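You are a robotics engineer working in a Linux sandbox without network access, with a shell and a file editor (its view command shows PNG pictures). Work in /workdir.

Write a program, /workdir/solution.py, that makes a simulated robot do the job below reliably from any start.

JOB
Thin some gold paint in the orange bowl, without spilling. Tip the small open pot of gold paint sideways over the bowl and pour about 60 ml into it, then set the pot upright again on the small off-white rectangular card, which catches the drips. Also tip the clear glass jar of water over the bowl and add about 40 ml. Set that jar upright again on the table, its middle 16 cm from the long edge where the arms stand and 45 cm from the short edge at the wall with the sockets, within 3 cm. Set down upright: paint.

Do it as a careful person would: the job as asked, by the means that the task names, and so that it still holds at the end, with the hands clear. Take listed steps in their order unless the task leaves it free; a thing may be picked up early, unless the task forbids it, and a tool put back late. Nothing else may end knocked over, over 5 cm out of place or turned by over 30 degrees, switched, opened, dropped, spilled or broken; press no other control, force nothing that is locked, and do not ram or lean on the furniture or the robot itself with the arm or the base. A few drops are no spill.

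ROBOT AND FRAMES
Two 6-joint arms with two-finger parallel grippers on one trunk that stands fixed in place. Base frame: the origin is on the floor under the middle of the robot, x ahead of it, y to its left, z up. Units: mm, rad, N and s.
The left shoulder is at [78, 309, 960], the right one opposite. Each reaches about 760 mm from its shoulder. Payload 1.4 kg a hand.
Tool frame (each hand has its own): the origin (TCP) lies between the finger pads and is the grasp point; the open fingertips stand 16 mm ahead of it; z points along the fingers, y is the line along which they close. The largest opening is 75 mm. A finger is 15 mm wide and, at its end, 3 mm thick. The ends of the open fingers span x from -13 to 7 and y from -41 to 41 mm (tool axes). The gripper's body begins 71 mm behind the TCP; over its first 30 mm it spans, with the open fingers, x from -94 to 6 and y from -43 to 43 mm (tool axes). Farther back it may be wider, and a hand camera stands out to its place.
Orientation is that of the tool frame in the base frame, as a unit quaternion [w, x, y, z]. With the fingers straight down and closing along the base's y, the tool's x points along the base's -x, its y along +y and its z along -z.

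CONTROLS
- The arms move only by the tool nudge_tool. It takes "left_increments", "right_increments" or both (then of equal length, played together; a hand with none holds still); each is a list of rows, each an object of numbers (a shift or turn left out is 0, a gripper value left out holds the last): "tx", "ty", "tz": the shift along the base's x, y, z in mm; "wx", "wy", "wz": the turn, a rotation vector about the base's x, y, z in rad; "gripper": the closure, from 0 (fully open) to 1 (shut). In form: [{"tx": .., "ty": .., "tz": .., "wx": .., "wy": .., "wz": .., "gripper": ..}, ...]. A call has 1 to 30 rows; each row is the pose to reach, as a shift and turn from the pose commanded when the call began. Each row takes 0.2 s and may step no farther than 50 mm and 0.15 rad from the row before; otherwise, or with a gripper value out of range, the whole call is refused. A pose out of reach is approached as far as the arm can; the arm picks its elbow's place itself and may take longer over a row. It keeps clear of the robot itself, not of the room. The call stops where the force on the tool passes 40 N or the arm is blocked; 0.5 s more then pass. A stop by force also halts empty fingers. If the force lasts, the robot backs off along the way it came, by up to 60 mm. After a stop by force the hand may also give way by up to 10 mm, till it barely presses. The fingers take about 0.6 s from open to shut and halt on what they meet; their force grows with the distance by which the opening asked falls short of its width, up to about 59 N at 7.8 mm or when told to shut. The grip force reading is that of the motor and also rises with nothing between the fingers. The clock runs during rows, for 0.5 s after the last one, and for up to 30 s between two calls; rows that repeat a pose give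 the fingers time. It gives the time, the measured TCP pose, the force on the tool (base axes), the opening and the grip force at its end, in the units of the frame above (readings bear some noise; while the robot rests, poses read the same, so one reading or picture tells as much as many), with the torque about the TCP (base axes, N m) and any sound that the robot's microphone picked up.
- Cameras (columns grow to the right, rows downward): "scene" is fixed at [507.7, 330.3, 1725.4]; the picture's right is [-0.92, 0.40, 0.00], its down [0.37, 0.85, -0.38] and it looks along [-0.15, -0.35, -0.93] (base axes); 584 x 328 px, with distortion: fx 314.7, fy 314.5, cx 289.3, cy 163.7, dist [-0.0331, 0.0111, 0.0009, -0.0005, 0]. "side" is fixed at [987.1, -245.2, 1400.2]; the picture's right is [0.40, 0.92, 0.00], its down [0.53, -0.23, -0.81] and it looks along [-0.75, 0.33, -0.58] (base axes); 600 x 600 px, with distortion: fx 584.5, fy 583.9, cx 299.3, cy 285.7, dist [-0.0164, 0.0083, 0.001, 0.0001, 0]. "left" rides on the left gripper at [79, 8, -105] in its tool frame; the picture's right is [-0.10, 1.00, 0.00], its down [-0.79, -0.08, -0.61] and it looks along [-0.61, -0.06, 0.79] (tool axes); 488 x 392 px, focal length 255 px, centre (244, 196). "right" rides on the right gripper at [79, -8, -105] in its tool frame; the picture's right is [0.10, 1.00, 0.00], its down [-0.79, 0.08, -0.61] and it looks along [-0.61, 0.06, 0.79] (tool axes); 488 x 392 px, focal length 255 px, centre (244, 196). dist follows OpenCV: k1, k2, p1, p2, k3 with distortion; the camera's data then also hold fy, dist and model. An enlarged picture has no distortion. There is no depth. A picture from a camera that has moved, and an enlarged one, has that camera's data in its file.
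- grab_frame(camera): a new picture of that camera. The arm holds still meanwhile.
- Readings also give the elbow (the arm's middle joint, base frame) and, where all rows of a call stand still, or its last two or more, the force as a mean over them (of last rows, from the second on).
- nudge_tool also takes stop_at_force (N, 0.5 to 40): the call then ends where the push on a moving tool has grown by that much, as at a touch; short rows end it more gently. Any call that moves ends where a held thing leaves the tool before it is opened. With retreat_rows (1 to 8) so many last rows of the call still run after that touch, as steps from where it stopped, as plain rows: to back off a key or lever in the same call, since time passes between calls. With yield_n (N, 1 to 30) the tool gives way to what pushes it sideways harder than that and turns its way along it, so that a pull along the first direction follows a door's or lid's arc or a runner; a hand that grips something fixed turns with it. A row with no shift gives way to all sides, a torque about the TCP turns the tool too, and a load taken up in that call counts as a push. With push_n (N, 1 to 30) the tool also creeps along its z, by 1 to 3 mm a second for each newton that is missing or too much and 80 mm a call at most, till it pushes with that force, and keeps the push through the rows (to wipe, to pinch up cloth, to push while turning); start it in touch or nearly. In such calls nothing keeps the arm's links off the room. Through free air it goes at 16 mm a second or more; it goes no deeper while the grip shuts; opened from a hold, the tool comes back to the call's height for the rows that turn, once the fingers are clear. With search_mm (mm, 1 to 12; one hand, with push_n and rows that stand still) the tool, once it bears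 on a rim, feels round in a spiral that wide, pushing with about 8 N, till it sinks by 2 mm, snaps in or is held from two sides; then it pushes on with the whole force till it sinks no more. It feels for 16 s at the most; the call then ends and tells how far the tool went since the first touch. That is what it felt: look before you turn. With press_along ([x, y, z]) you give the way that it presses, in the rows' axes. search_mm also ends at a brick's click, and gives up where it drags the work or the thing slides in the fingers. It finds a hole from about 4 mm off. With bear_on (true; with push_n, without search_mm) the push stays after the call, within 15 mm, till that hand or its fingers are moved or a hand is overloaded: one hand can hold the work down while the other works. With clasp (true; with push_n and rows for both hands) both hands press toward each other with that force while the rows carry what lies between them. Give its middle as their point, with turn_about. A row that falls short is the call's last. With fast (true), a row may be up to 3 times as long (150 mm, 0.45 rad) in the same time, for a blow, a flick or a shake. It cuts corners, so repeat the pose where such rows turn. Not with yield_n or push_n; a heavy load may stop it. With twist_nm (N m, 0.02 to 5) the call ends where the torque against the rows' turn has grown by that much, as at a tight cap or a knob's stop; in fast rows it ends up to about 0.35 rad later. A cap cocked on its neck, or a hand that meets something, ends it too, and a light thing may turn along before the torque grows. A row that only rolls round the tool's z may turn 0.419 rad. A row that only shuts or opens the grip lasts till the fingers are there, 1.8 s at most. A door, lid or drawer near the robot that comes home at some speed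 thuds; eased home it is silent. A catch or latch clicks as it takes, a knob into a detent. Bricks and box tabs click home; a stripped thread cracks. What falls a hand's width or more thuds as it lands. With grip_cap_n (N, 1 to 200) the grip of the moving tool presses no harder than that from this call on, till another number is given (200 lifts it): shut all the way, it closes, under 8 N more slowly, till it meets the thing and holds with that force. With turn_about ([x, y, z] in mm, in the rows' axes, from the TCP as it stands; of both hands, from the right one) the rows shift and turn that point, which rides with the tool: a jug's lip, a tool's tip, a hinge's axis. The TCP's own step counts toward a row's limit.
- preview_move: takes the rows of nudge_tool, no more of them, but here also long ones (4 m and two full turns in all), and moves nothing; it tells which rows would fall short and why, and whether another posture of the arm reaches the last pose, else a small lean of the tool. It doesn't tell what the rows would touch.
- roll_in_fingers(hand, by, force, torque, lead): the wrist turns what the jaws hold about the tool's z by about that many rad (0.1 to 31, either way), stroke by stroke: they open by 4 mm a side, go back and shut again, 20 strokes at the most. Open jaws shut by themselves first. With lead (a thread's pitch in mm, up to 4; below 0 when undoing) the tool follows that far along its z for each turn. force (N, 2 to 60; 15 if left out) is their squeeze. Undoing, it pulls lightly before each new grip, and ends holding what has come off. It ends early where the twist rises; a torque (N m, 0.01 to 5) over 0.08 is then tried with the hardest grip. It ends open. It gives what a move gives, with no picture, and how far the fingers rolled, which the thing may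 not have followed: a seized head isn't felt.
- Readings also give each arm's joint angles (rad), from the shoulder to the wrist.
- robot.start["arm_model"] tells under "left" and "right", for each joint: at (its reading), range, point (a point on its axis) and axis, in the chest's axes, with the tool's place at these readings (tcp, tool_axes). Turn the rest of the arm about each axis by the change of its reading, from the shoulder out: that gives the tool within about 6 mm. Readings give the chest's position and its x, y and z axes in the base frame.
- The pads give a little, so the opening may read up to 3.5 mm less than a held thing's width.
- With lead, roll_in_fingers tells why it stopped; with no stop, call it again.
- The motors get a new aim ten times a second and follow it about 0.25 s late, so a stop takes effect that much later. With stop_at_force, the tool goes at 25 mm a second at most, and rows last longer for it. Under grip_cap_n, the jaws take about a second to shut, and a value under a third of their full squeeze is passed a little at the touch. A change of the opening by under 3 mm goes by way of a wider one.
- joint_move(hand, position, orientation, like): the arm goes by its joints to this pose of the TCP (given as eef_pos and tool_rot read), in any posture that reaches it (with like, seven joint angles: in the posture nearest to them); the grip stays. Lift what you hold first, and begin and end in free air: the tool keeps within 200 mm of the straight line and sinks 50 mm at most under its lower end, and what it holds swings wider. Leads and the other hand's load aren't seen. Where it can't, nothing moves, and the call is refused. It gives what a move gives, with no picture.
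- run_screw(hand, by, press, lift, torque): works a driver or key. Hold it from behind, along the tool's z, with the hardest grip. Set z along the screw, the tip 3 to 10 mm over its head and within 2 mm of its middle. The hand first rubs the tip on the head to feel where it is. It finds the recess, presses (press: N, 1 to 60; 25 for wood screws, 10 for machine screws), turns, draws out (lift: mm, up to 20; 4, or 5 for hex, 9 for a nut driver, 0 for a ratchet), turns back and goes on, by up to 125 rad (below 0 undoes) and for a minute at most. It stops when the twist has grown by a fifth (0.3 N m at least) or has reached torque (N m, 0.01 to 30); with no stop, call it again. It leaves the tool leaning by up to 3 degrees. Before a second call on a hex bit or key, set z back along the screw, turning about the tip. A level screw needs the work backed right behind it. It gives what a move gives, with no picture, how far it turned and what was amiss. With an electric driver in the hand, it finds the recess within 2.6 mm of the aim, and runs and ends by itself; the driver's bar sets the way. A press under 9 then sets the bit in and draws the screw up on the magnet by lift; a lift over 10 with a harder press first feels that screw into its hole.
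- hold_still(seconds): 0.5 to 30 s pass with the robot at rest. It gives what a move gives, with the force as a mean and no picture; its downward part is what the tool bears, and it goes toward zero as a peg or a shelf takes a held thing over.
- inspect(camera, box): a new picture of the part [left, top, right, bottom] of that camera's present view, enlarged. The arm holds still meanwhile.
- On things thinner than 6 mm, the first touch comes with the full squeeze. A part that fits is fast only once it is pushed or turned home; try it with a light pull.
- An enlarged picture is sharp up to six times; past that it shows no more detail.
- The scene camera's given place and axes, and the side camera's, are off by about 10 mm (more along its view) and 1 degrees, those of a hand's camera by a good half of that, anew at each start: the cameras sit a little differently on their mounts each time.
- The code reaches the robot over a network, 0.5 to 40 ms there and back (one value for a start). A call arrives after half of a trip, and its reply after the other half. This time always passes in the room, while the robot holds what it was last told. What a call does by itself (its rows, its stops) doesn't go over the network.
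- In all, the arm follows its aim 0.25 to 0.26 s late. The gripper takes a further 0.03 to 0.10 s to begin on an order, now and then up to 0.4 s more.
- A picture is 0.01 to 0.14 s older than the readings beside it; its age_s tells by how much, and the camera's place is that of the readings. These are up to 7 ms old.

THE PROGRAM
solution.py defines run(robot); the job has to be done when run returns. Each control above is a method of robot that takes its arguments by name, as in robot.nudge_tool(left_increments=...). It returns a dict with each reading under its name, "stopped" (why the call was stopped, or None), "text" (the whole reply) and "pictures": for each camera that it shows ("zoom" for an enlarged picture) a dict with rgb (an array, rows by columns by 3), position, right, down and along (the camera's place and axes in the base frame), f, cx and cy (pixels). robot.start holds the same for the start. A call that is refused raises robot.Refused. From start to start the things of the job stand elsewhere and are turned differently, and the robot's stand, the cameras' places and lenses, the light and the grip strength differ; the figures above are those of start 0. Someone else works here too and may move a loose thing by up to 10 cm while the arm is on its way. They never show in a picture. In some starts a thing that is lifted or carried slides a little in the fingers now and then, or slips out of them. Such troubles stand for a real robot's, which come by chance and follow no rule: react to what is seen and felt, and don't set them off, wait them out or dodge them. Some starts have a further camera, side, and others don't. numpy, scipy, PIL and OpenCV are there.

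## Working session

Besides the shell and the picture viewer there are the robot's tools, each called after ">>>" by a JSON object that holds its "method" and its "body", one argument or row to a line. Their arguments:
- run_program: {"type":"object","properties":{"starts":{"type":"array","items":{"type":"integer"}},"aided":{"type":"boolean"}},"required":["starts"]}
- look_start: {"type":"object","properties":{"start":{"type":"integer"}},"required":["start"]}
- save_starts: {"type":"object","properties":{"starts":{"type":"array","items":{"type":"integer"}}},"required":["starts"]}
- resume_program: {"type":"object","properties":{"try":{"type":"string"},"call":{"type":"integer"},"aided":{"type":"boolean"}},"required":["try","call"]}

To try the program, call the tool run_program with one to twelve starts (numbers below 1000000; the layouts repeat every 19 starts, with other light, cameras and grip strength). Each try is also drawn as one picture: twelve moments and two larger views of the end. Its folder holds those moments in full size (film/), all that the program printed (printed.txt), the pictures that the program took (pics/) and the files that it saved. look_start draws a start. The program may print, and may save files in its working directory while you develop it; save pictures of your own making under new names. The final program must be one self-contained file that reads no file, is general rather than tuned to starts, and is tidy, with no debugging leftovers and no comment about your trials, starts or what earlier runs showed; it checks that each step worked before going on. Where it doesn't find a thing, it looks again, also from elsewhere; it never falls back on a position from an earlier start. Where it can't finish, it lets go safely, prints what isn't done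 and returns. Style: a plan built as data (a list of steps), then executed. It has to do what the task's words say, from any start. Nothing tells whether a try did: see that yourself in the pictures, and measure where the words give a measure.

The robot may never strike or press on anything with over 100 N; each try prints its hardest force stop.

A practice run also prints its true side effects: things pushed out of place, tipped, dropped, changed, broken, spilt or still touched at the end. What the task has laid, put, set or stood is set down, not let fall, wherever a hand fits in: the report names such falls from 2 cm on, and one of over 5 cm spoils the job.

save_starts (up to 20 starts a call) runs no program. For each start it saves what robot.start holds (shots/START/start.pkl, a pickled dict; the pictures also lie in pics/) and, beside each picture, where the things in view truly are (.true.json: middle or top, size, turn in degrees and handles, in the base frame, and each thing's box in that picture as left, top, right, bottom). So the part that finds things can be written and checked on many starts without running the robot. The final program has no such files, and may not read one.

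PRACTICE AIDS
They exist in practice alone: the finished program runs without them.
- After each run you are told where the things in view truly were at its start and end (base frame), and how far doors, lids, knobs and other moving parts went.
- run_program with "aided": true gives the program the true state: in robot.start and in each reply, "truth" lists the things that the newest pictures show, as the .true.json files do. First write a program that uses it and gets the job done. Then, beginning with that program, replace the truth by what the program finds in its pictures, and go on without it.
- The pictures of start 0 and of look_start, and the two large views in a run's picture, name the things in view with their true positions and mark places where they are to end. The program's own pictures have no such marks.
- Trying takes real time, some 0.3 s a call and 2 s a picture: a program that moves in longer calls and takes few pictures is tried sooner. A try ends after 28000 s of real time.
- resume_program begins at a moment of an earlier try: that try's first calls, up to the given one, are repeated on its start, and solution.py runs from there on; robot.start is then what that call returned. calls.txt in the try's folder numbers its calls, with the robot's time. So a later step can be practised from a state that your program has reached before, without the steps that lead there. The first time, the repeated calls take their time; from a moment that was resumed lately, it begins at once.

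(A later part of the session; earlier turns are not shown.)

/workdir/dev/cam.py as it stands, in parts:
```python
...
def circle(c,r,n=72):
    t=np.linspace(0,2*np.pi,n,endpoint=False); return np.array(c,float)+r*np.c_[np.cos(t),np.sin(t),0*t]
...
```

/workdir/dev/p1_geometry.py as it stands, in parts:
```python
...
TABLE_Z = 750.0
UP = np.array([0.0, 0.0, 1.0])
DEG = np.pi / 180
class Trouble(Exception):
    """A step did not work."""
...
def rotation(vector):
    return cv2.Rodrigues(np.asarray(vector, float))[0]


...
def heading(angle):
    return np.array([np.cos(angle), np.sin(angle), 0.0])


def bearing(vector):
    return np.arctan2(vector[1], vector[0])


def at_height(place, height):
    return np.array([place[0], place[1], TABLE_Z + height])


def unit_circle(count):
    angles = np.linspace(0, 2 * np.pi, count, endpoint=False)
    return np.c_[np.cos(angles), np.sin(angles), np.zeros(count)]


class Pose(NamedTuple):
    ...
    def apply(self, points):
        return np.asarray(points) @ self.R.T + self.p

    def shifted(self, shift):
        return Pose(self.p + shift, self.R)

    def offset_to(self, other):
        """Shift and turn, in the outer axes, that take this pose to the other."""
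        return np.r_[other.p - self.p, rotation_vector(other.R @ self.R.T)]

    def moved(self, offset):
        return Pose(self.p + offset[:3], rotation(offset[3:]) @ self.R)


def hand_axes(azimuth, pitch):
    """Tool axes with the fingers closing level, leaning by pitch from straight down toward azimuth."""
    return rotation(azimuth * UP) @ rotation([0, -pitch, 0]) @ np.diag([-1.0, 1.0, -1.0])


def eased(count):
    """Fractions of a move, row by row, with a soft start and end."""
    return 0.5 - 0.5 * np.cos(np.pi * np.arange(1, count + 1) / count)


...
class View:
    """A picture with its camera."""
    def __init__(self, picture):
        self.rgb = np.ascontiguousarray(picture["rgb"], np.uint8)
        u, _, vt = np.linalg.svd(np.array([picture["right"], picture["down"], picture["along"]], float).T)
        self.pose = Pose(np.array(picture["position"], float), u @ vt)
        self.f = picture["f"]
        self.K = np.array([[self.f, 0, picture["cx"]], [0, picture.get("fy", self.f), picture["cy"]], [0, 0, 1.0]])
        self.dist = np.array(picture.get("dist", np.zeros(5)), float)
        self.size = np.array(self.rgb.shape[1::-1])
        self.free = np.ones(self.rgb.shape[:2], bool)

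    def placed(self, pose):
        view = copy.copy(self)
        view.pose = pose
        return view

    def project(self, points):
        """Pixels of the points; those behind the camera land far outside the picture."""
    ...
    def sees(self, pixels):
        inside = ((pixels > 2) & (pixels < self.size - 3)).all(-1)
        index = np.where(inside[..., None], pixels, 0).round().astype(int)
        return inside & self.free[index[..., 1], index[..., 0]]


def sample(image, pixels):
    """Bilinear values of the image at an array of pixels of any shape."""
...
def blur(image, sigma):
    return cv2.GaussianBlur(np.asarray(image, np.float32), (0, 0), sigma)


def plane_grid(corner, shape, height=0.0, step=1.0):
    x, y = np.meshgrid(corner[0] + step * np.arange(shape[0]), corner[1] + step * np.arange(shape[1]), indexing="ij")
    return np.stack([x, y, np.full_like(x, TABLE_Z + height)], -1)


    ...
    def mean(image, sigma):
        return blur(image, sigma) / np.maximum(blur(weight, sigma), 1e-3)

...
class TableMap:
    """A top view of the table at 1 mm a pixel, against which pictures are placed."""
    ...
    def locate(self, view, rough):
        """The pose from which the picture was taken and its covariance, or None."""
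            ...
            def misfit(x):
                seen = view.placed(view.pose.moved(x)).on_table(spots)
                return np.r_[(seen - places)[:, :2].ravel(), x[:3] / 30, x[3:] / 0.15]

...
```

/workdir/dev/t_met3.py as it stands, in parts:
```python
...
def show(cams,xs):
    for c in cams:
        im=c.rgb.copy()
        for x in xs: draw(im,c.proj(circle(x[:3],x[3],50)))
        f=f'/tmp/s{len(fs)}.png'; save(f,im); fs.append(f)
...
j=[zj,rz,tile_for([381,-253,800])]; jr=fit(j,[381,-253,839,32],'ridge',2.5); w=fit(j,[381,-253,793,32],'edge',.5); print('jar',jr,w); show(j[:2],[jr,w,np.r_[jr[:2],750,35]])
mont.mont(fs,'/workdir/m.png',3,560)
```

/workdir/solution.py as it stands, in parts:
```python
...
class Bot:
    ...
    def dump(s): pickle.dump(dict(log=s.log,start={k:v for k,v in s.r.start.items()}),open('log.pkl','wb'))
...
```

```bash
cd /workdir/dev; sed -i 's|self.K = np.array(\[\[self.f, 0, picture\["cx"\]\], \[0, picture.get("fy", self.f), picture\["cy"\]\], \[0, 0, 1.0\]\])|self.K = np.array([[self.f, 0, picture["cx"] - 0.5],\n                           [0, picture.get("fy", self.f), picture["cy"] - 0.5], [0, 0, 1.0]])|' p1_geometry.py
cat > p3_arm.py <<'EOF'

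# ---------------------------------------------------------------- the arms

class Chain:
    """The kinematics of one arm, in the base frame."""

    JOINTS = [0, 1, 3, 4, 5, 6]

    def __init__(self, start, side):
        model = start["arm_model"][side]
        chest = Pose(np.array(start["chest position"]), np.array(start["chest axes"]).T)
        self.home = np.array(model["at"])[self.JOINTS]
        self.low, self.high = np.array(model["range"])[self.JOINTS].T
        self.points = chest.apply(np.array(model["point"])[self.JOINTS])
        axes = np.array(model["axis"])[self.JOINTS] @ chest.R.T
        self.axes = axes / np.linalg.norm(axes, axis=1)[:, None]
        self.tool = chest @ Pose(np.array(model["tcp"]), Rotation.from_matrix(np.array(model["tool_axes"]).T).as_matrix())

    def _walk(self, joints):
        link, points, axes = Pose(np.zeros(3), np.eye(3)), [], []
        for point, axis, angle in zip(self.points, self.axes, joints - self.home):
            points.append(link.apply(point))
            axes.append(link.R @ axis)
            turn = rotation(axis * angle)
            link = link @ Pose(point - turn @ point, turn)
        return link @ self.tool, np.array(points), np.array(axes)

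    def forward(self, joints):
        return self._walk(joints)[0]

    def inverse(self, pose, joints):
        """The joint angles for the pose that are nearest to the given ones, or None."""
        weights = np.array([1, 1, 1, 200, 200, 200.0])
        for _ in range(30):
            now, points, axes = self._walk(joints)
            error = now.offset_to(pose) * weights
            if np.linalg.norm(error) < 0.1:
                return joints
            jacobian = np.c_[np.cross(axes, now.p - points), axes].T * weights[:, None]
            step = np.linalg.solve(jacobian.T @ jacobian + 25 * np.eye(6), jacobian.T @ error)
            joints = np.clip(joints + step * min(1, 0.5 / np.abs(step).max()), self.low, self.high)
        return None

    def margin(self, joints):
        return np.minimum(joints - self.low, self.high - joints).min()


class Calibration:
    """A Kalman filter for the map's place and scale, the joints' offsets and the cameras' mounts."""

    PIVOT = np.array([450.0, 0.0, TABLE_Z])
    JOINTS = {"left": slice(7, 13), "right": slice(19, 25)}
    MOUNT = {"left": slice(13, 19), "right": slice(25, 31)}

    def __init__(self):
        arm = [0.025, 0.012, 0.015, 0.045, 0.04, 0.04] + [4.0] * 3 + [0.007] * 3
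        self.spread = np.array([20, 20, 1.5, 0.004, 0.006, 0.02, 0.012] + 2 * arm)
        self.state = np.zeros(len(self.spread))
        self.covariance = np.diag(self.spread ** 2)

    def to_map(self, pose, state):
        turn = rotation(state[3:6])
        return Pose(self.PIVOT + state[:3] + (1 + state[6]) * turn @ (pose.p - self.PIVOT), turn @ pose.R)

    def to_base(self, pose):
        turn = rotation(self.state[3:6]).T
        return Pose(self.PIVOT + turn @ (pose.p - self.PIVOT - self.state[:3]) / (1 + self.state[6]), turn @ pose.R)

    def loosen(self, side, angle):
        index = np.arange(len(self.state))[self.JOINTS[side]]
        self.covariance[index, index] += angle ** 2

    def absorb(self, misfit, noise):
        """Take in a measurement, given by its misfit for a state; refuse one that is far off."""
        base = misfit(self.state)
        slope = np.array([(misfit(self.state + step) - base) / step.sum() for step in np.diag(self.spread / 100)]).T
        spread = slope @ self.covariance @ slope.T + noise
        if base @ np.linalg.solve(spread, base) > 80:
            return False
        gain = self.covariance @ slope.T @ np.linalg.inv(spread)
        self.state = self.state - gain @ base
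        self.covariance = self.covariance - gain @ spread @ gain.T
        return True


class Arm:
    """One arm with its camera, moved by poses in the map's frame."""

    FINGERTIPS = np.array([[5.5, -39.1, 16.0], [5.5, 39.1, 16.0]])
    ROW_TIME = 0.2

    def __init__(self, robot, side, calibration):
        self.robot, self.side, self.calibration = robot, side, calibration
        self.chain = Chain(robot.start, side)
        self.foot = at_height(self.chain.points[0], 0)
        self.reply = robot.start
        self.aim = self._read_pose()
        self.trim = np.zeros(6)
        first = View(robot.start["pictures"][side])
        self.lens = self.aim.inverse() @ first.pose
        self.backdrop = first.rgb.max(-1)
        self.placed_views = 0

    def read(self, name):
        return self.reply[f"{self.side}_{name}"]

    def _read_pose(self):
        w, x, y, z = self.read("tool_rot")
        return Pose(np.array(self.read("eef_pos")), Rotation.from_quat([x, y, z, w]).as_matrix())

    @property
    def joints(self):
        return np.array(self.read("joint angles"))[Chain.JOINTS]

    @property
    def joint_offsets(self):
        return self.calibration.state[Calibration.JOINTS[self.side]]

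    def _true(self, pose, state):
        bent = self.chain.forward(self.joints + state[Calibration.JOINTS[self.side]])
        return self.calibration.to_map(bent @ self.chain.forward(self.joints).inverse() @ pose, state)

    def _mount_error(self, state):
        error = state[Calibration.MOUNT[self.side]]
        return Pose(error[:3], rotation(error[3:]))

    @property
    def pose(self):
        return self._true(self._read_pose(), self.calibration.state)

    @property
    def mount(self):
        return self.lens @ self._mount_error(self.calibration.state)

    def solve(self, poses, joints=None):
        """The joint readings that go with a run of poses, or None if one is out of reach."""
        joints = (self.joints if joints is None else joints) + self.joint_offsets
        path = []
        for pose in poses:
            joints = self.chain.inverse(self.calibration.to_base(pose), joints)
            if joints is None:
                return None
            path.append(joints - self.joint_offsets)
        return path

    def _rows(self, aims, grip=None):
        names = ("tx", "ty", "tz", "wx", "wy", "wz")
        extra = {} if grip is None else {"gripper": grip}
        return {f"{self.side}_increments": [dict(zip(names, map(float, self.aim.offset_to(aim))), **extra)
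                                            for aim in aims]}

    def follow_joints(self, path, **options):
        """Run through joint readings, one a row. Tells whether the arm got to the end."""
        aims = [self.chain.forward(joints + self.trim) for joints in path]
        for first in range(0, len(aims), 30):
            part = aims[first:first + 30]
            self.reply = self.robot.nudge_tool(**self._rows(part), **options)
            self.aim = part[-1]
            if self.reply["stopped"] or "out of reach" in self.reply["text"]:
                self.aim = self.chain.forward(self.joints + self.trim)
                return False
        return True

    def grip(self, closure, **options):
        self.reply = self.robot.nudge_tool(**self._rows([self.aim] * 3, closure), **options)

    def wait(self, seconds):
        self.reply = self.robot.hold_still(seconds=seconds)

    def between(self, start, goal, speed, spin):
        """Rows from one pose to another, swinging about the arm's foot."""
        swing = bearing(goal.p - self.foot) - bearing(start.p - self.foot)

        def swung(pose, angle):
            turn = rotation(angle * UP)
            return Pose(self.foot + turn @ (pose.p - self.foot), turn @ pose.R)

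        offset, whole = start.offset_to(swung(goal, -swing)), start.offset_to(goal)
        seconds = max(np.linalg.norm(whole[:3]) / speed, np.linalg.norm(whole[3:]) / spin, 0.4)
        return [swung(start.moved(offset * part), swing * part) for part in eased(int(np.ceil(seconds / self.ROW_TIME)))]

    def go(self, goal, speed=120.0, spin=0.35, **options):
        path = self.solve(self.between(self.pose, goal, speed, spin))
        if path is None:
            raise Trouble(f"the {self.side} arm cannot reach a pose")
        return self.follow_joints(path + path[-1:], **options)

    def look(self, table):
        """A picture from the hand, placed on the map; it also refines the calibration."""
        raw = View(self.robot.grab_frame(camera=self.side)["pictures"][self.side])
        self.backdrop = np.maximum(self.backdrop, raw.rgb.max(-1)) if self.read("finger_gap") > 74 else self.backdrop

        def expected(state):
            return self._true(raw.pose @ self._mount_error(state), state)

        self.calibration.loosen(self.side, 0.1 * DEG)
        for rough in (False, True)[self.placed_views < 2:]:
            found = table.locate(raw.placed(expected(self.calibration.state)), rough)
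            if found is not None:
                pose, covariance = found
                noise = 2 * covariance + np.diag([0.6] * 3 + [0.15 * DEG] * 3) ** 2
                if self.calibration.absorb(lambda state: expected(state).offset_to(pose), noise):
                    self.placed_views += 1
                    break
        return raw.placed(expected(self.calibration.state))

    def find_fingertips(self):
        """Fix the camera's mount from where the open fingertips show."""
        view = View(self.robot.start["pictures"][self.side])

        def expected(state):
            return view.placed(self.lens @ self._mount_error(state)).project(self.FINGERTIPS)

        tips = [fingertip(self.backdrop, guess) for guess in expected(self.calibration.state)]
        if any(tip is None for tip in tips):
            return False
        return self.calibration.absorb(lambda state: (expected(state) - tips).ravel(), np.diag([0.7, 1.2] * 2) ** 2)


def fingertip(brightness, guess):
    """The topmost pixel of the dark finger near the guess, or None."""
    u, v = guess.round().astype(int)
    window = brightness[v - 26:v + 38, u - 30:u + 30].astype(np.float32)
    dark, light = np.percentile(window[-8:], 15), np.median(window[:15])
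    _, labels = cv2.connectedComponents((window < (dark + light) / 2).astype(np.uint8), connectivity=4)
    if light < 2 * dark or not labels[-1].any():
        return None
    rows, columns = np.nonzero(labels == np.bincount(labels[-1][labels[-1] > 0]).argmax())
    top = rows < rows.min() + 5
    if rows.min() == 0 or top.sum() > 40:
        return None
    return np.array([columns[top].mean() + u - 30, rows.min() + v - 26.5])

EOF
cat > p2_find.py <<'EOF'

# ---------------------------------------------------------------- finding things

class Ring(NamedTuple):
    """A circle on a thing: an edge, or a thin band of the given half width."""
    height: float
    radius: float
    band: float = 0.0


def ring_evidence(view, image, centres, axes, ring, count=48):
    """How well the picture shows the ring on a thing at each of the centres: 0 to 1, point by point."""
    around = unit_circle(count) @ axes.T
    points = centres[:, None] + ring.height * axes[:, 2] + ring.radius * around
    pixels = view.project(points)
    along = np.roll(pixels, -1, 1) - np.roll(pixels, 1, 1)
    along /= np.linalg.norm(along, axis=-1, keepdims=True) + 1e-6
    across = along[..., ::-1] * [1, -1]
    scale = view.f / np.linalg.norm(points - view.pose.p, axis=-1, keepdims=True)
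    step = np.maximum(1.0, scale * (1.6 * ring.band if ring.band else 0.6))
    outer, inner = sample(image, pixels + step * across), sample(image, pixels - step * across)
    if ring.band:
        middle = sample(image, pixels)
        contrast = np.sqrt(np.maximum(0, ((middle - outer) * (middle - inner)).sum(-1)))
        contrast -= 0.25 * np.linalg.norm(outer - inner, axis=-1)
    else:
        contrast = np.linalg.norm(outer - inner, axis=-1)
    contrast -= 0.7 * np.linalg.norm(sample(image, pixels + step * along) - sample(image, pixels - step * along), axis=-1)
    contrast = np.maximum(contrast, 0)
    return contrast / (contrast + 0.08), view.sees(pixels)

EOF
cat > x_exp1.py <<'EOF'
import pickle, time
np.set_printoptions(precision=2,suppress=True,linewidth=170)
LOG=[]; OUT=open('log.txt','w')
def say(*a): print(*a,file=OUT,flush=True)
def fit_ring(view,guess,rings,reach):
    best=np.array(guess,float)
    for step,n,b in ((1.5,int(reach/1.5),1.0),(0.3,6,0.4)):
        img=blur(np.log(view.rgb+12.),max(0.6,b*view.f/np.linalg.norm(view.pose.p-best)))
        C=plane_grid(best[:2]-step*n,(2*n+1,2*n+1),step=step).reshape(-1,3); s=0
        for r in rings:
            e,ok=ring_evidence(view,img,C,np.eye(3),r); s=s+(e*ok).mean(1)
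        best=C[s.argmax()]
    return best,s.max()/len(rings)
def run(robot):
    T={t['name']:t for t in robot.start['truth']}
    cal=Calibration(); A={s:Arm(robot,s,cal) for s in ('left','right')}
    def go(a,goal,**k):
        ok=a.go(goal,**k); q=a.solve([goal])[0]; e=goal.offset_to(a.pose)
        say('go',a.side,ok,goal.p,'err',e[:3],e[3:]/DEG,'dq',(a.joints-q)/DEG,'F',a.read('force'),a.read('finger_gap'),a.reply['time_s'])
        if not ok: say(a.reply['text'])
        return q
    def settle(a,goal,n=2):
        q=a.solve([goal])[0]
        for i in range(n):
            a.trim=a.trim+(q-a.joints); a.follow_joints([q,q]); e=goal.offset_to(a.pose)
            say('  settle',e[:3],e[3:]/DEG,'dq',(a.joints-q)/DEG,'trim',a.trim/DEG,'F',a.read('force'))
    def keep(tag,view,a=None,**k):
        LOG.append(dict(tag=tag,view=dict(vars(view),pose=tuple(view.pose),free=None),tool=None if a is None else tuple(a.pose),**k))
    def park(a):
        sg=1 if a.side=='left' else -1; az=sg*35*DEG
        go(a,Pose(a.foot+265*heading(az)+270*UP,hand_axes(az,15*DEG)))
    for a in A.values(): park(a)
    tiles=[View(robot.inspect(camera='scene',box=[i*189,j*106,i*189+206,j*106+116])['pictures']['zoom']) for i in range(3) for j in range(3)]
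    for t in tiles: keep('tile',t)
    table=TableMap(tiles)
    def look(a,tag):
        t=time.time(); v=a.look(table); keep(tag,v,a); say('look',tag,a.placed_views,'%.1f'%(time.time()-t),cal.state[:3],a.joint_offsets/DEG,cal.state[Calibration.MOUNT[a.side]][:3]); return v
    def zoom(cam,X,half,tag,a=None,full=None):
        v=View(robot.start['pictures'][cam]) if full is None else full
        u=v.project(X); h=half*v.f/np.linalg.norm(v.pose.p-X); h=np.minimum(h*v.size/v.size[1],v.size/2); u=np.clip(u,h,v.size-h)
        r=robot.inspect(camera=cam,box=[int(b) for b in np.r_[u-h,u+h]]); z=View(r['pictures']['zoom'])
        if full is not None: z=z.placed(full.pose)
        keep(tag,z,a,truth=r['truth']); say('   ',tag,[(t['centre'],t['tilt'],{k:v for k,v in t.items() if k not in ('name','centre','size','yaw','tilt','foot_top_z','box')}) for t in r['truth'] if t['name'] in ('poster paint jar','rinsing jar')])
    def true(n): return at_height(cal.to_map(Pose(np.array(T[n]['centre']),np.eye(3)),cal.state).p,0)
    def lookpose(a,X):
        az=bearing(X-a.foot); return Pose(X-70*heading(az)+195*UP,hand_axes(az,18*DEG))
    for side,name,rings,lip,h,thetas in (('left','poster paint jar',[Ring(70,23.5,1.2)],(21,86),44,(45,52,56,60,64,68,72,76)),('right','rinsing jar',[Ring(88,31.3,1.8),Ring(41.6,32.5)],(31,90),44,(45,52,55,58,61,64,66))):
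        a=A[side]; sg=1 if side=='left' else -1
        look(a,'park')
        go(a,lookpose(a,true('bead bowl'))); v=look(a,'bowl'); bowl,s=fit_ring(v,true('bead bowl'),[Ring(51,58.3)],25); say('bowl',bowl,s,true('bead bowl'))
        go(a,lookpose(a,true(name))); v=look(a,'vessel'); say('tips',a.find_fingertips()); v=look(a,'vessel')
        X,s=fit_ring(v,true(name),rings,25); say(name,X,s,true(name))
        az=bearing(X-a.foot); G=Pose(X+h*UP,hand_axes(az,48*DEG))
        pre=G.shifted(-80*G.R[:,2]); go(a,pre.shifted(50*UP)); go(a,pre); v=look(a,'pre'); say(fit_ring(v,X,rings,10))
        pre=G.shifted(-45*G.R[:,2]); go(a,pre,speed=50); settle(a,pre); v=look(a,'near'); say(fit_ring(v,X,rings,10))
        go(a,G,speed=40); settle(a,G,1); v=look(a,'at'); say(fit_ring(v,X,rings,10))
        a.grip(1.0); say('grip',a.read('finger_gap'),a.read('grasp_force'),a.read('force')); v=look(a,'held')
        zoom('side',X+50*UP,110,'s_held',a)
        held=a.pose.inverse()@Pose(at_height(a.pose.p,0),np.eye(3)); a.trim=a.trim*0
        go(a,G.shifted(20*UP),speed=40); look(a,'lift'); go(a,G.shifted(80*UP),speed=60); cal.loosen(side,0.4*DEG); look(a,'lift')
        az2=bearing(bowl-a.foot)-sg*20*DEG; d=heading(az2-sg*65*DEG); axis=np.cross(UP,d)
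        def pour(th):
            R=rotation(axis*th*DEG); V=R@rotation((az2-az)*UP); off=R@(lip[0]*d+lip[1]*UP)
            p=bowl-12*d-off; low=(R@(36*d))[2]; p[2]=TABLE_Z+51+18-min(low,(R@(42*d+36*UP))[2])
            return Pose(p,V)@held.inverse()
        go(a,pour(0),speed=80); look(a,'over')
        prev=0
        for th in thetas:
            n=max(2,int((th-prev)/2.5)); a.follow_joints(a.solve([pour(prev+(th-prev)*f) for f in eased(n)])); prev=th
            zoom('side',bowl+60*UP,110,f's_flow{th}',a)
            a.wait(3); v=look(a,f'pour{th}'); V=a.pose@held; e=pour(th).offset_to(a.pose)
            say('tilt',th,np.arccos(V.R[2,2])/DEG,e[:3],e[3:]/DEG,a.read('force'),a.reply['time_s'])
            zoom('side',bowl+60*UP,110,f's_pour{th}',a)
        a.follow_joints(a.solve([pour(prev*(1-f)) for f in eased(20)])); look(a,'upright')
        goal=true('cardboard gift tag')+3*UP if side=='left' else at_height(cal.to_map(Pose(np.array(T['craft table front']['top'])+[35,-300,0],np.eye(3)),cal.state).p,0)
        P=Pose(goal+h*UP,hand_axes(bearing(goal-a.foot),48*DEG))
        go(a,P.shifted(80*UP),speed=80); look(a,'above'); go(a,P.shifted(15*UP),speed=50); settle(a,P.shifted(15*UP),1); look(a,'low')
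        for dz in (9,6,3,0,-3,-6,-9):
            q=a.solve([P.shifted(dz*UP)])[0]; a.follow_joints([q,q,q]); say('down',dz,a.pose.p-P.p,a.read('force'))
        a.grip(0.0); say('open',a.pose.p-P.p,a.read('force')); look(a,'open'); a.trim*=0
        go(a,P.shifted(-80*P.R[:,2]),speed=50); look(a,'back'); go(a,P.shifted(-80*P.R[:,2]+90*UP))
        go(a,lookpose(a,bowl)); v=look(a,'bowl_after'); zoom(side,bowl+30*UP,80,'bowl_zoom',a,v); park(a); zoom('side',bowl+30*UP,80,'s_bowl'); zoom('scene',bowl+30*UP,90,'c_bowl')
        pickle.dump(LOG,open('log.pkl','wb'))
EOF
cat p1_geometry.py p2_find.py p3_arm.py x_exp1.py > ../solution.py; python3 -c "import sys; sys.path.insert(0,'..'); import solution"
```

```text
(no output)
```

>>> {"method": "run_program", "body": {
  "starts": [0],
  "aided": true
}}

```text
start 0: the program crashed; ended at 157 s after 112 calls; force stops 0; side effects: spilled 10 ml or g; something was spilt; picture: runs/006_start0/film.png
truly, at the start (base frame, mm): poster paint jar middle [506.0, 75.0, 793.0], turned 27.0 degrees; bead bowl middle [372.0, -78.0, 775.0], turned 0.0 degrees; cardboard gift tag middle [535.0, 270.0, 751.0], turned -113.0 degrees; rinsing jar middle [373.0, -270.0, 795.0], turned -104.0 degrees; craft table front top [445.0, 20.0, 750.0], turned -90.0 degrees; lid middle [380.0, 170.0, 757.0], turned -90.0 degrees
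truly, at the end (base frame, mm): poster paint jar middle [529.0, 273.0, 795.0], turned 45.0 degrees; bead bowl middle [348.0, -108.0, 775.0], turned 5.0 degrees; cardboard gift tag middle [544.0, 269.0, 751.0], turned -114.0 degrees; rinsing jar middle [373.0, -270.0, 795.0], turned -104.0 degrees; craft table front top [445.0, 20.0, 750.0], turned -90.0 degrees; lid middle [380.0, 170.0, 757.0], turned -90.0 degrees; glue gun stand middle [693.0, -193.0, 766.0], turned to -0.0 degrees (shut 0.0, open 135.0); glue gun middle [731.0, -254.0, 778.0], turned 124.0 degrees; glue gun trigger middle [739.0, -267.0, 794.0], turned to -0.0 degrees (shut 0.0, open 16.0); loaded glue stick middle [753.0, -287.0, 868.0], turned 124.0 degrees
truly, parts that move: glue gun stand turns from 0 (shut) to 135 (open) degrees: -0 at the start, -0 to -0 on the way, -0 at the end; glue gun trigger turns from 0 (shut) to 16 (open) degrees: -0 at the start, -0 to -0 on the way, -0 at the end
Traceback (most recent call last):
  File "solution.py", line 561, in run
    pre=G.shifted(-45*G.R[:,2]); go(a,pre,speed=50); settle(a,pre); v=look(a,'near'); say(fit_ring(v,X,rings,10))
                                                     ~~~~~~^^^^^^^
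  File "solution.py", line 531, in settle
    a.trim=a.trim+(q-a.joints); a.follow_joints([q,q]); e=goal.offset_to(a.pose)
                                ~~~~~~~~~~~~~~~^^^^^^^
  File "solution.py", line 430, in follow_joints
    self.reply = self.robot.nudge_tool(**self._rows(part), **options)
                 ~~~~~~~~~~~~~~~~~~~~~^^^^^^^^^^^^^^^^^^^^^^^^^^^^^^^
Refused: row 1 steps farther than a row can; nothing moved
```

```bash
cd /workdir/runs/006_start0; cut -c1-210 log.txt | grep -v '_elbow\|chest\|torque\|grasp_force' | head -130
```

```text
go left True [ 277.24  451.79 1020.  ] err [ 0.76 -0.89 -0.7 ] [-0.23  0.5  -0.64] dq [ 0.41  0.57 -0.48  0.38  0.02 -0.28] F [3.2, 1.3, 2.9] 75.0 3.0
go right True [ 277.12 -452.21 1020.  ] err [ 1.18  1.21 -0.2 ] [ 0.19  0.48 -0.1 ] dq [ 0.37  0.45 -0.36  0.38  0.3   0.51] F [3.1, -1.2, 1.9] 75.1 6.1
look park 1 10.3 [-3.82 16.34 -0.09] [ 0.11 -0.06 -0.13 -2.38 -2.78 -0.57] [ 0.63 -0.4   0.54]
go left True [322.2  -7.9 945. ] err [-0.96  2.34  1.74] [-0.27 -0.01  0.22] dq [-0.12 -0.64  0.58 -0.1  -0.2   0.04] F [-1.9, 3.0, -1.0] 75.0 19.8
look bowl 2 3.7 [ 3.88 11.73 -0.15] [-0.71  0.85 -0.07 -2.91 -2.99 -1.62] [ 1.42 -1.74 -0.43]
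bowl [378.3  -63.72 750.  ] 0.8714111 [375.3  -67.02 750.  ]
go left True [446.53 117.1  945.  ] err [-0.7  -0.44  2.21] [ 0.24 -0.09 -0.07] dq [ 0.25 -0.14 -0.39  0.5   0.23  0.11] F [-4.3, 1.8, -1.4] 75.0 24.2
look vessel 3 2.7 [ 2.15 11.32 -0.04] [-0.38  0.87 -0.1  -2.9  -2.89 -1.32] [ 3.36 -0.97 -1.33]
tips True
look vessel 4 4.7 [-1.48 15.96  0.19] [-0.69  0.3  -0.32 -1.58 -3.04 -1.97] [0.11 1.09 7.86]
poster paint jar [510.78  87.95 750.  ] 0.6051299 [503.58  90.65 750.  ]
go left True [456.98 113.24 897.53] err [-0.15 -1.19 -3.08] [ 0.29  0.7  -0.11] dq [ 0.16  0.79 -0.62  0.74 -0.06  0.03] F [2.6, -1.5, 1.3] 75.0 30.4
go left True [456.98 113.24 847.53] err [ 1.06 -1.99  3.95] [-0.06 -0.12 -0.21] dq [ 0.2  -0.25 -0.56  0.63 -0.   -0.02] F [1.3, -0.3, 1.8] 75.0 31.6
look pre 5 2.7 [-3.2  16.63  1.17] [-0.77  0.1   0.09 -2.11 -2.98 -1.9 ] [0.38 1.93 7.8 ]
(array([509.28,  88.85, 750.  ]), np.float32(0.50124866))
go left True [480.51 102.18 824.11] err [-1.74  0.36  1.47] [0.01 0.05 0.01] dq [ 0.09 -0.41  0.24  0.34  0.05  0.12] F [-2.4, 1.3, 1.0] 75.0 34.4
  settle [-0.23 -0.49  0.07] [ 0.03  0.16 -0.  ] dq [ 0.09  0.1  -0.22  0.34  0.05  0.12] trim [-0.09  0.41 -0.24 -0.34 -0.05 -0.12] F [-3.7, 0.3, 1.1]
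  settle [ 2.22 -0.72  1.56] [-0.17 -0.44  0.2 ] dq [-0.03  0.1  -0.22 -0.41  0.05  0.12] trim [-0.17  0.31 -0.02 -0.67 -0.09 -0.24] F [-0.3, -1.0, 2.0]
look near 6 2.0 [-3.47 16.74  1.3 ] [-0.75  0.1   0.15 -2.13 -2.97 -1.87] [0.46 2.02 7.81]
(array([508.68,  80.75, 750.  ]), np.float32(0.60920346))
go left True [510.78  87.95 794.  ] err [-1.89  1.21  0.96] [-0.09 -0.03  0.2 ] dq [ 0.07 -0.43  0.61 -0.31  0.22  0.2 ] F [-2.7, 1.0, 1.6] 75.0 39.3
  settle [ 2.25 -0.3   1.54] [-0.15 -0.3  -0.06] dq [-0.16  0.09 -0.37 -0.02 -0.06 -0.14] trim [-0.25  0.74 -0.63 -0.36 -0.32 -0.44] F [-2.8, 0.7, 1.3]
look at 7 1.6 [-3.72 16.83  1.37] [-0.73  0.1   0.16 -2.11 -2.95 -1.85] [0.49 2.06 7.79]
(array([513.48,  84.95, 750.  ]), np.float32(0.69995743))
grip 58.8 59.2 [-3.1, 1.0, 2.6]
look held 8 1.7 [-3.77 16.88  1.38] [-0.75  0.09  0.17 -2.09 -2.94 -1.84] [0.5  2.07 7.8 ]
    s_held [([506.0, 75.0, 793.0], 0, {}), ([373.0, -270.0, 795.0], 0, {})]
go left True [510.78  87.95 814.  ] err [ -7.7    3.63 -16.98] [ 1.06  2.05 -0.04] dq [-0.01  1.58  0.51  0.25 -0.02 -0.09] F [2.2, -1.5, -4.1] 58.8 44.5
look lift 9 2.5 [-3.69 16.91  1.35] [-0.8   0.13  0.19 -2.07 -2.94 -1.85] [0.52 2.09 7.83]
go left True [510.78  87.95 874.  ] err [-12.59   6.47 -24.31] [1.97 3.98 0.  ] dq [ 0.01  1.72  0.85  1.84 -0.07 -0.05] F [-0.6, 0.1, -4.4] 58.8 47.6
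look lift 10 2.2 [-3.69 16.93  1.35] [-0.84  0.17  0.14 -2.01 -2.95 -1.95] [0.52 2.1  7.84]
go left True [401.15 -39.9  864.58] err [ -5.38  11.62 -19.58] [2.73 2.49 1.07] dq [-0.29  1.34  0.85  1.34  0.9   0.19] F [-1.5, 1.0, -3.2] 58.8 51.7
look over 11 2.7 [-3.39 16.9   1.26] [-1.06  0.2   0.05 -2.06 -2.82 -2.  ] [0.51 2.31 7.21]
    s_flow45 [([403.0, -29.0, 866.0], 44, {}), ([373.0, -270.0, 795.0], 0, {})]
look pour45 12 2.4 [-3.17 17.04  1.44] [-1.02  0.25 -0.05 -1.95 -3.12 -2.19] [0.11 2.07 7.2 ]
tilt 45 43.67790522012515 [ -7.69   4.94 -10.46] [ 0.85  2.87 -0.57] [-1.3, 2.6, -0.5] 60.2
    s_pour45 [([403.0, -29.0, 866.0], 44, {}), ([373.0, -270.0, 795.0], 0, {})]
    s_flow52 [([405.0, -29.0, 866.0], 50, {}), ([373.0, -270.0, 795.0], 0, {})]
look pour52 13 2.4 [-3.03 17.04  1.49] [-0.98  0.21 -0.04 -1.92 -3.19 -2.23] [0.04 1.96 7.21]
tilt 52 50.599300368956044 [-6.74  3.39 -9.16] [ 0.66  2.77 -0.38] [-0.3, 0.5, -0.9] 65.6
    s_pour52 [([405.0, -29.0, 866.0], 50, {}), ([373.0, -270.0, 795.0], 0, {})]
    s_flow56 [([407.0, -30.0, 865.0], 54, {}), ([373.0, -270.0, 795.0], 0, {})]
look pour56 14 2.3 [-2.94 17.08  1.51] [-0.97  0.21 -0.01 -1.93 -3.24 -2.24] [-0.03  1.95  7.21]
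tilt 56 54.48617914136184 [-5.5   2.5  -9.66] [ 0.4   2.63 -0.64] [0.2, 0.0, -1.7] 70.9
    s_pour56 [([406.0, -30.0, 865.0], 54, {}), ([373.0, -270.0, 795.0], 0, {})]
    s_flow60 [([407.0, -29.0, 864.0], 58, {}), ([373.0, -270.0, 795.0], 0, {})]
look pour60 15 2.4 [-2.85 17.07  1.54] [-0.96  0.18  0.03 -1.93 -3.24 -2.27] [-0.06  1.92  7.22]
tilt 60 58.708206367120184 [-5.59  3.06 -9.53] [ 0.56  2.46 -0.61] [0.0, 0.5, -1.5] 76.3
    s_pour60 [([407.0, -29.0, 864.0], 58, {}), ([373.0, -270.0, 795.0], 0, {})]
    s_flow64 [([408.0, -31.0, 864.0], 62, {}), ([373.0, -270.0, 795.0], 0, {})]
look pour64 16 2.5 [-2.77 17.07  1.55] [-0.96  0.15  0.05 -1.93 -3.29 -2.27] [-0.09  1.88  7.23]
tilt 64 62.26840512673243 [-4.74  1.61 -8.39] [ 0.04  2.55 -0.61] [-0.8, 0.1, -1.0] 81.5
    s_pour64 [([408.0, -30.0, 864.0], 62, {}), ([373.0, -270.0, 795.0], 0, {})]
    s_flow68 [([407.0, -29.0, 860.0], 67, {}), ([373.0, -270.0, 795.0], 0, {})]
look pour68 17 2.5 [-2.71 17.08  1.56] [-0.96  0.11  0.07 -1.94 -3.33 -2.26] [-0.1   1.85  7.24]
tilt 68 66.70507226515095 [ -4.79   2.85 -10.37] [ 0.57  2.48 -0.63] [0.1, 0.9, 0.2] 86.8
    s_pour68 [([407.0, -29.0, 860.0], 67, {}), ([373.0, -270.0, 795.0], 0, {})]
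    s_flow72 [([409.0, -31.0, 860.0], 71, {}), ([373.0, -270.0, 795.0], 0, {})]
look pour72 18 2.8 [-2.64 17.14  1.56] [-1.    0.12  0.08 -1.98 -3.4  -2.22] [-0.17  1.86  7.24]
tilt 72 70.64899040945164 [-3.2   1.44 -8.6 ] [ 0.19  2.14 -0.71] [0.9, 1.1, -0.5] 92.3
    s_pour72 [([409.0, -31.0, 860.0], 71, {}), ([373.0, -270.0, 795.0], 0, {})]
    s_flow76 [([409.0, -32.0, 858.0], 75, {}), ([373.0, -270.0, 795.0], 0, {})]
look pour76 19 2.5 [-2.56 17.24  1.58] [-0.99  0.17  0.1  -2.05 -3.45 -2.19] [-0.26  1.91  7.22]
tilt 76 74.44455853243574 [-2.37  0.57 -8.16] [-0.1   2.13 -0.91] [0.5, -1.2, 0.1] 97.8
    s_pour76 [([409.0, -33.0, 858.0], 75, {}), ([373.0, -270.0, 795.0], 0, {})]
look upright 20 3.6 [-2.52 17.44  1.48] [-0.93  0.2   0.07 -2.1  -3.3  -2.25] [-0.21  1.86  7.28]
go left True [530.55 285.71 877.  ] err [ -8.13  -1.81 -14.48] [ 0.01  3.02 -0.47] dq [ 0.22  1.24  0.01  1.71 -0.36 -0.1 ] F [3.4, -0.2, -2.1] 57.6 109.6
look above 21 3.5 [-1.5  17.    1.81] [-0.76  0.22  0.18 -2.04 -3.46 -2.12] [-0.25  1.99  6.86]
go left True [530.55 285.71 812.  ] err [-7.04 -0.87 -4.36] [ 0.05  1.76 -0.14] dq [ 0.22 -0.1   0.19  1.72 -0.06  0.07] F [0.2, -0.2, 0.7] 57.6 112.5
  settle [-3.35  0.17 -2.65] [ 0.03  0.79 -0.05] dq [ 0.11  0.07  0.19  0.63  0.11 -0.05] trim [-0.22  0.1  -0.19 -1.72  0.06 -0.07] F [-1.7, -0.2, -0.1]
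look low 22 2.4 [-1.44 16.91  1.93] [-0.77  0.18  0.26 -2.03 -3.57 -2.09] [-0.27  2.07  6.85]
down 9 [-3.13 -0.24  6.75] [-1.9, -0.6, 0.0]
down 6 [-3.21 -0.31  3.27] [-1.7, 0.1, -0.4]
down 3 [-2.13 -0.28  1.42] [-1.5, 0.1, -0.4]
down 0 [-0.06 -0.14  1.3 ] [-1.8, 0.1, 0.9]
down -3 [ 1.65 -0.51  1.27] [-1.5, -1.0, 1.9]
down -6 [ 3.73 -0.29  1.34] [-2.5, -0.5, 2.8]
down -9 [ 6.5  -0.71  1.65] [-2.8, -0.1, 4.2]
open [ 7.87 -0.58  2.2 ] [-1.4, 0.1, 2.6]
look open 23 2.2 [-1.31 17.18  1.97] [-0.66  0.06  0.25 -1.82 -3.5  -1.97] [-0.4   2.05  6.87]
go left True [471.12 287.49 850.53] err [ 0.97 -0.53 -2.13] [-0.03  0.14 -0.14] dq [ 0.05  0.55 -0.18 -0.16  0.02  0.07] F [2.6, -0.2, -1.5] 75.1 126.9
look back 24 2.3 [-1.39 17.14  2.07] [-0.8   0.02  0.2  -1.87 -3.4  -1.98] [-0.38  2.03  6.86]
go left True [471.12 287.49 940.53] err [-3.15  0.26 -6.94] [0.12 0.78 0.11] dq [ 0.14  0.31  0.9  -0.38  0.19  0.13] F [-0.1, 0.3, -2.5] 75.1 129.5
go left True [332.2  -11.04 945.  ] err [1.23 2.73 1.5 ] [-0.22 -0.48  0.18] dq [-0.26 -0.71  0.72 -0.46  0.06 -0.18] F [-2.0, 3.1, -0.8] 75.1 133.1
look bowl_after 25 2.2 [-1.04 17.22  2.82] [-0.82  0.15  0.34 -2.28 -3.15 -2.07] [-0.24  2.06  7.03]
    bowl_zoom [([529.0, 273.0, 795.0], 0, {}), ([373.0, -270.0, 795.0], 0, {})]
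go left True [ 277.24  451.79 1020.  ] err [ 3.31  0.68 -0.03] [ 0.26 -0.15 -0.07] dq [ 0.48  0.52 -0.36 -0.3   0.23  0.23] F [2.4, 0.2, 0.9] 75.1 139.2
    s_bowl [([529.0, 273.0, 795.0], 0, {}), ([373.0, -270.0, 795.0], 0, {})]
    c_bowl [([529.0, 273.0, 795.0], 0, {}), ([373.0, -270.0, 795.0], 0, {})]
look park 1 2.3 [ 3.71 23.42  2.43] [ 0.4   0.94  1.04  1.57 -2.25 -1.  ] [-0.43 -1.74  4.13]
go right True [322.5  -98.37 945.  ] err [-0.61 -0.16  2.06] [ 0.2   0.01 -0.27] dq [-0.1  -0.43 -0.13  0.32 -0.03  0.26] F [-0.9, -0.4, 1.3] 75.1 145.0
look bowl 2 2.5 [12.39 33.68  2.93] [-2.33 -0.48  1.52  3.11 -1.8  -2.28] [-1.65 -3.67  1.52]
bowl [370.14 -28.8  750.  ] 0.37699866 [388.74 -47.4  750.  ]
go right True [ 329.95 -250.14  945.  ] err [0.83 0.86 0.23] [-0.4   0.34  0.39] dq [ 0.25  0.62 -0.58  0.37  0.31 -0.19] F [2.9, 0.8, 0.9] 75.1 148.6
look vessel 3 2.7 [12.38 33.74  2.98] [-2.27 -0.49  1.43  3.12 -1.76 -2.42] [-1.35 -3.63  1.76]
tips True
look vessel 4 3.4 [12.19 33.35  2.85] [-2.92 -0.56  1.46  3.19 -1.8  -3.04] [ 1.92 -2.66  2.95]
rinsing jar [ 379.8  -252.05  750.  ] 0.61588204 [ 398.4  -237.65  750.  ]
go right True [ 321.01 -260.91  897.53] err [ 0.14 -0.25  1.11] [-0.45  0.27  0.06] dq [ 0.15  0.26 -0.53  0.53  0.32 -0.16] F [1.4, 2.8, 1.1] 75.1 153.4
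go right True [ 321.01 -260.91  847.53] err [1.23 0.59 3.42] [-0.07 -0.37  0.19] dq [ 0.05 -0.55 -0.52  0.86  0.01 -0.07] F [-1.3, 0.3, 1.9] 75.1 154.7
look pre 5 2.3 [11.21 32.88  3.24] [-3.1  -0.48  1.34  3.06 -1.99 -3.3 ] [ 2.16 -2.24  3.1 ]
(array([ 379.2 , -252.35,  750.  ]), np.float32(0.4750694))
go right False [ 346.73 -257.03  824.11] err [-21.82  -2.59  24.55] [-0.24 -0.4   0.34] dq [ -0.41 -17.28   0.36  16.47  -0.23  -0.63] F [-2.0, -0.5, 3.0] 75.1 156.8
time_s: 156.8
left_eef_pos: [275.1, 440.7, 1020.1]
left_tool_rot: [0.1, -0.308, 0.944, 0.059]
left_force: [1.7, 0.5, 0.5]
left_finger_gap: 75.1
left_joint angles: [-0.548, -0.084, 0.0, 1.731, 1.271, 1.639, 0.075]
right_eef_pos: [315.8, -277.5, 864.7]
right_tool_rot: [0.434, -0.043, 0.9, 0.025]
right_force: [-2.0, -0.5, 3.0]
right_finger_gap: 75.1
right_joint angles: [0.073, -0.536, 0.0, 2.927, -0.15, 1.548, -0.009]
right hand out of reach, approached as far as the arm can: row 2 (row 2: the arm would meet the robot's body; short by 14.0 mm and 0.0 rad)
right joints allow a turn about the tool's z of: [1.396, -1.396]
```

View /workdir/runs/006_start0/film.png

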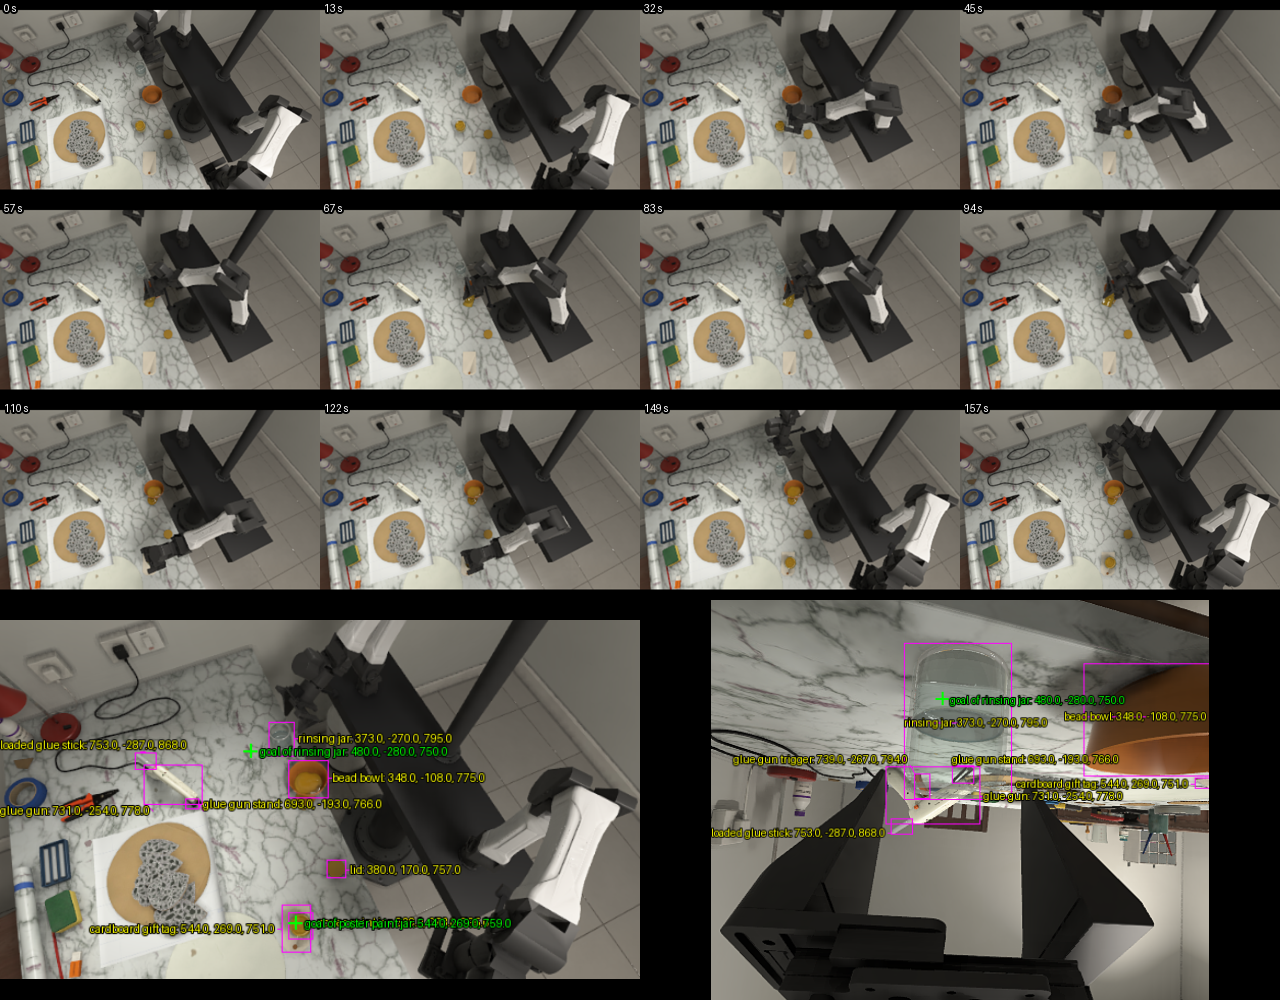

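```bash
cd /workdir/dev; cat > lg.py <<'EOF'
import pickle, numpy as np, cv2
from p1_geometry import *
def mkview(d):
    v=View.__new__(View); v.__dict__.update(d); v.pose=Pose(*d['pose'])
    if v.free is None: v.free=np.ones(v.rgb.shape[:2],bool)
    return v
def load(run):
    L=pickle.load(open(f'/workdir/runs/{run}/log.pkl','rb'))
    for l in L:
        if 'view' in l: l['view']=mkview(l['view'])
        if l.get('tool') is not None: l['tool']=Pose(*l['tool'])
    return L
def dots(im,uv,col=(255,0,0),r=12):
    for u,v in np.asarray(uv).reshape(-1,2):
        if abs(u)<5000 and abs(v)<5000: cv2.circle(im,(int(round(u*16)),int(round(v*16))),r,col,-1,cv2.LINE_AA,4)
def sheet(items,cols,w,out='/workdir/m.png'):
    ims=[]
    for t,im in items:
        im=cv2.resize(im,(w,int(im.shape[0]*w/im.shape[1])),interpolation=cv2.INTER_AREA if w<im.shape[1] else cv2.INTER_CUBIC)
        if im.ndim==2: im=np.repeat(im[...,None],3,-1)
        cv2.putText(im,str(t),(3,14),0,0.5,(255,0,255),1,cv2.LINE_AA); ims.append(im)
    rows=[]
    for i in range(0,len(ims),cols):
        r=ims[i:i+cols]; H=max(a.shape[0] for a in r); R=np.zeros((H,w*cols,3),np.uint8)
        for j,a in enumerate(r): R[:a.shape[0],j*w:(j+1)*w]=a
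        rows.append(R)
    cv2.imwrite(out,np.vstack(rows)[...,::-1])
EOF
python3 - <<'EOF'
from lg import *
L={l['tag']:l for l in load('006_start0')}
sheet([(t,L[t]['view'].rgb) for t in ('s_held','s_pour45','s_flow60','s_pour60','s_flow68','s_pour76','s_bowl','bowl_zoom','held','over','pour60','pour76')],4,420)
EOF
```

```text
(no output)
```

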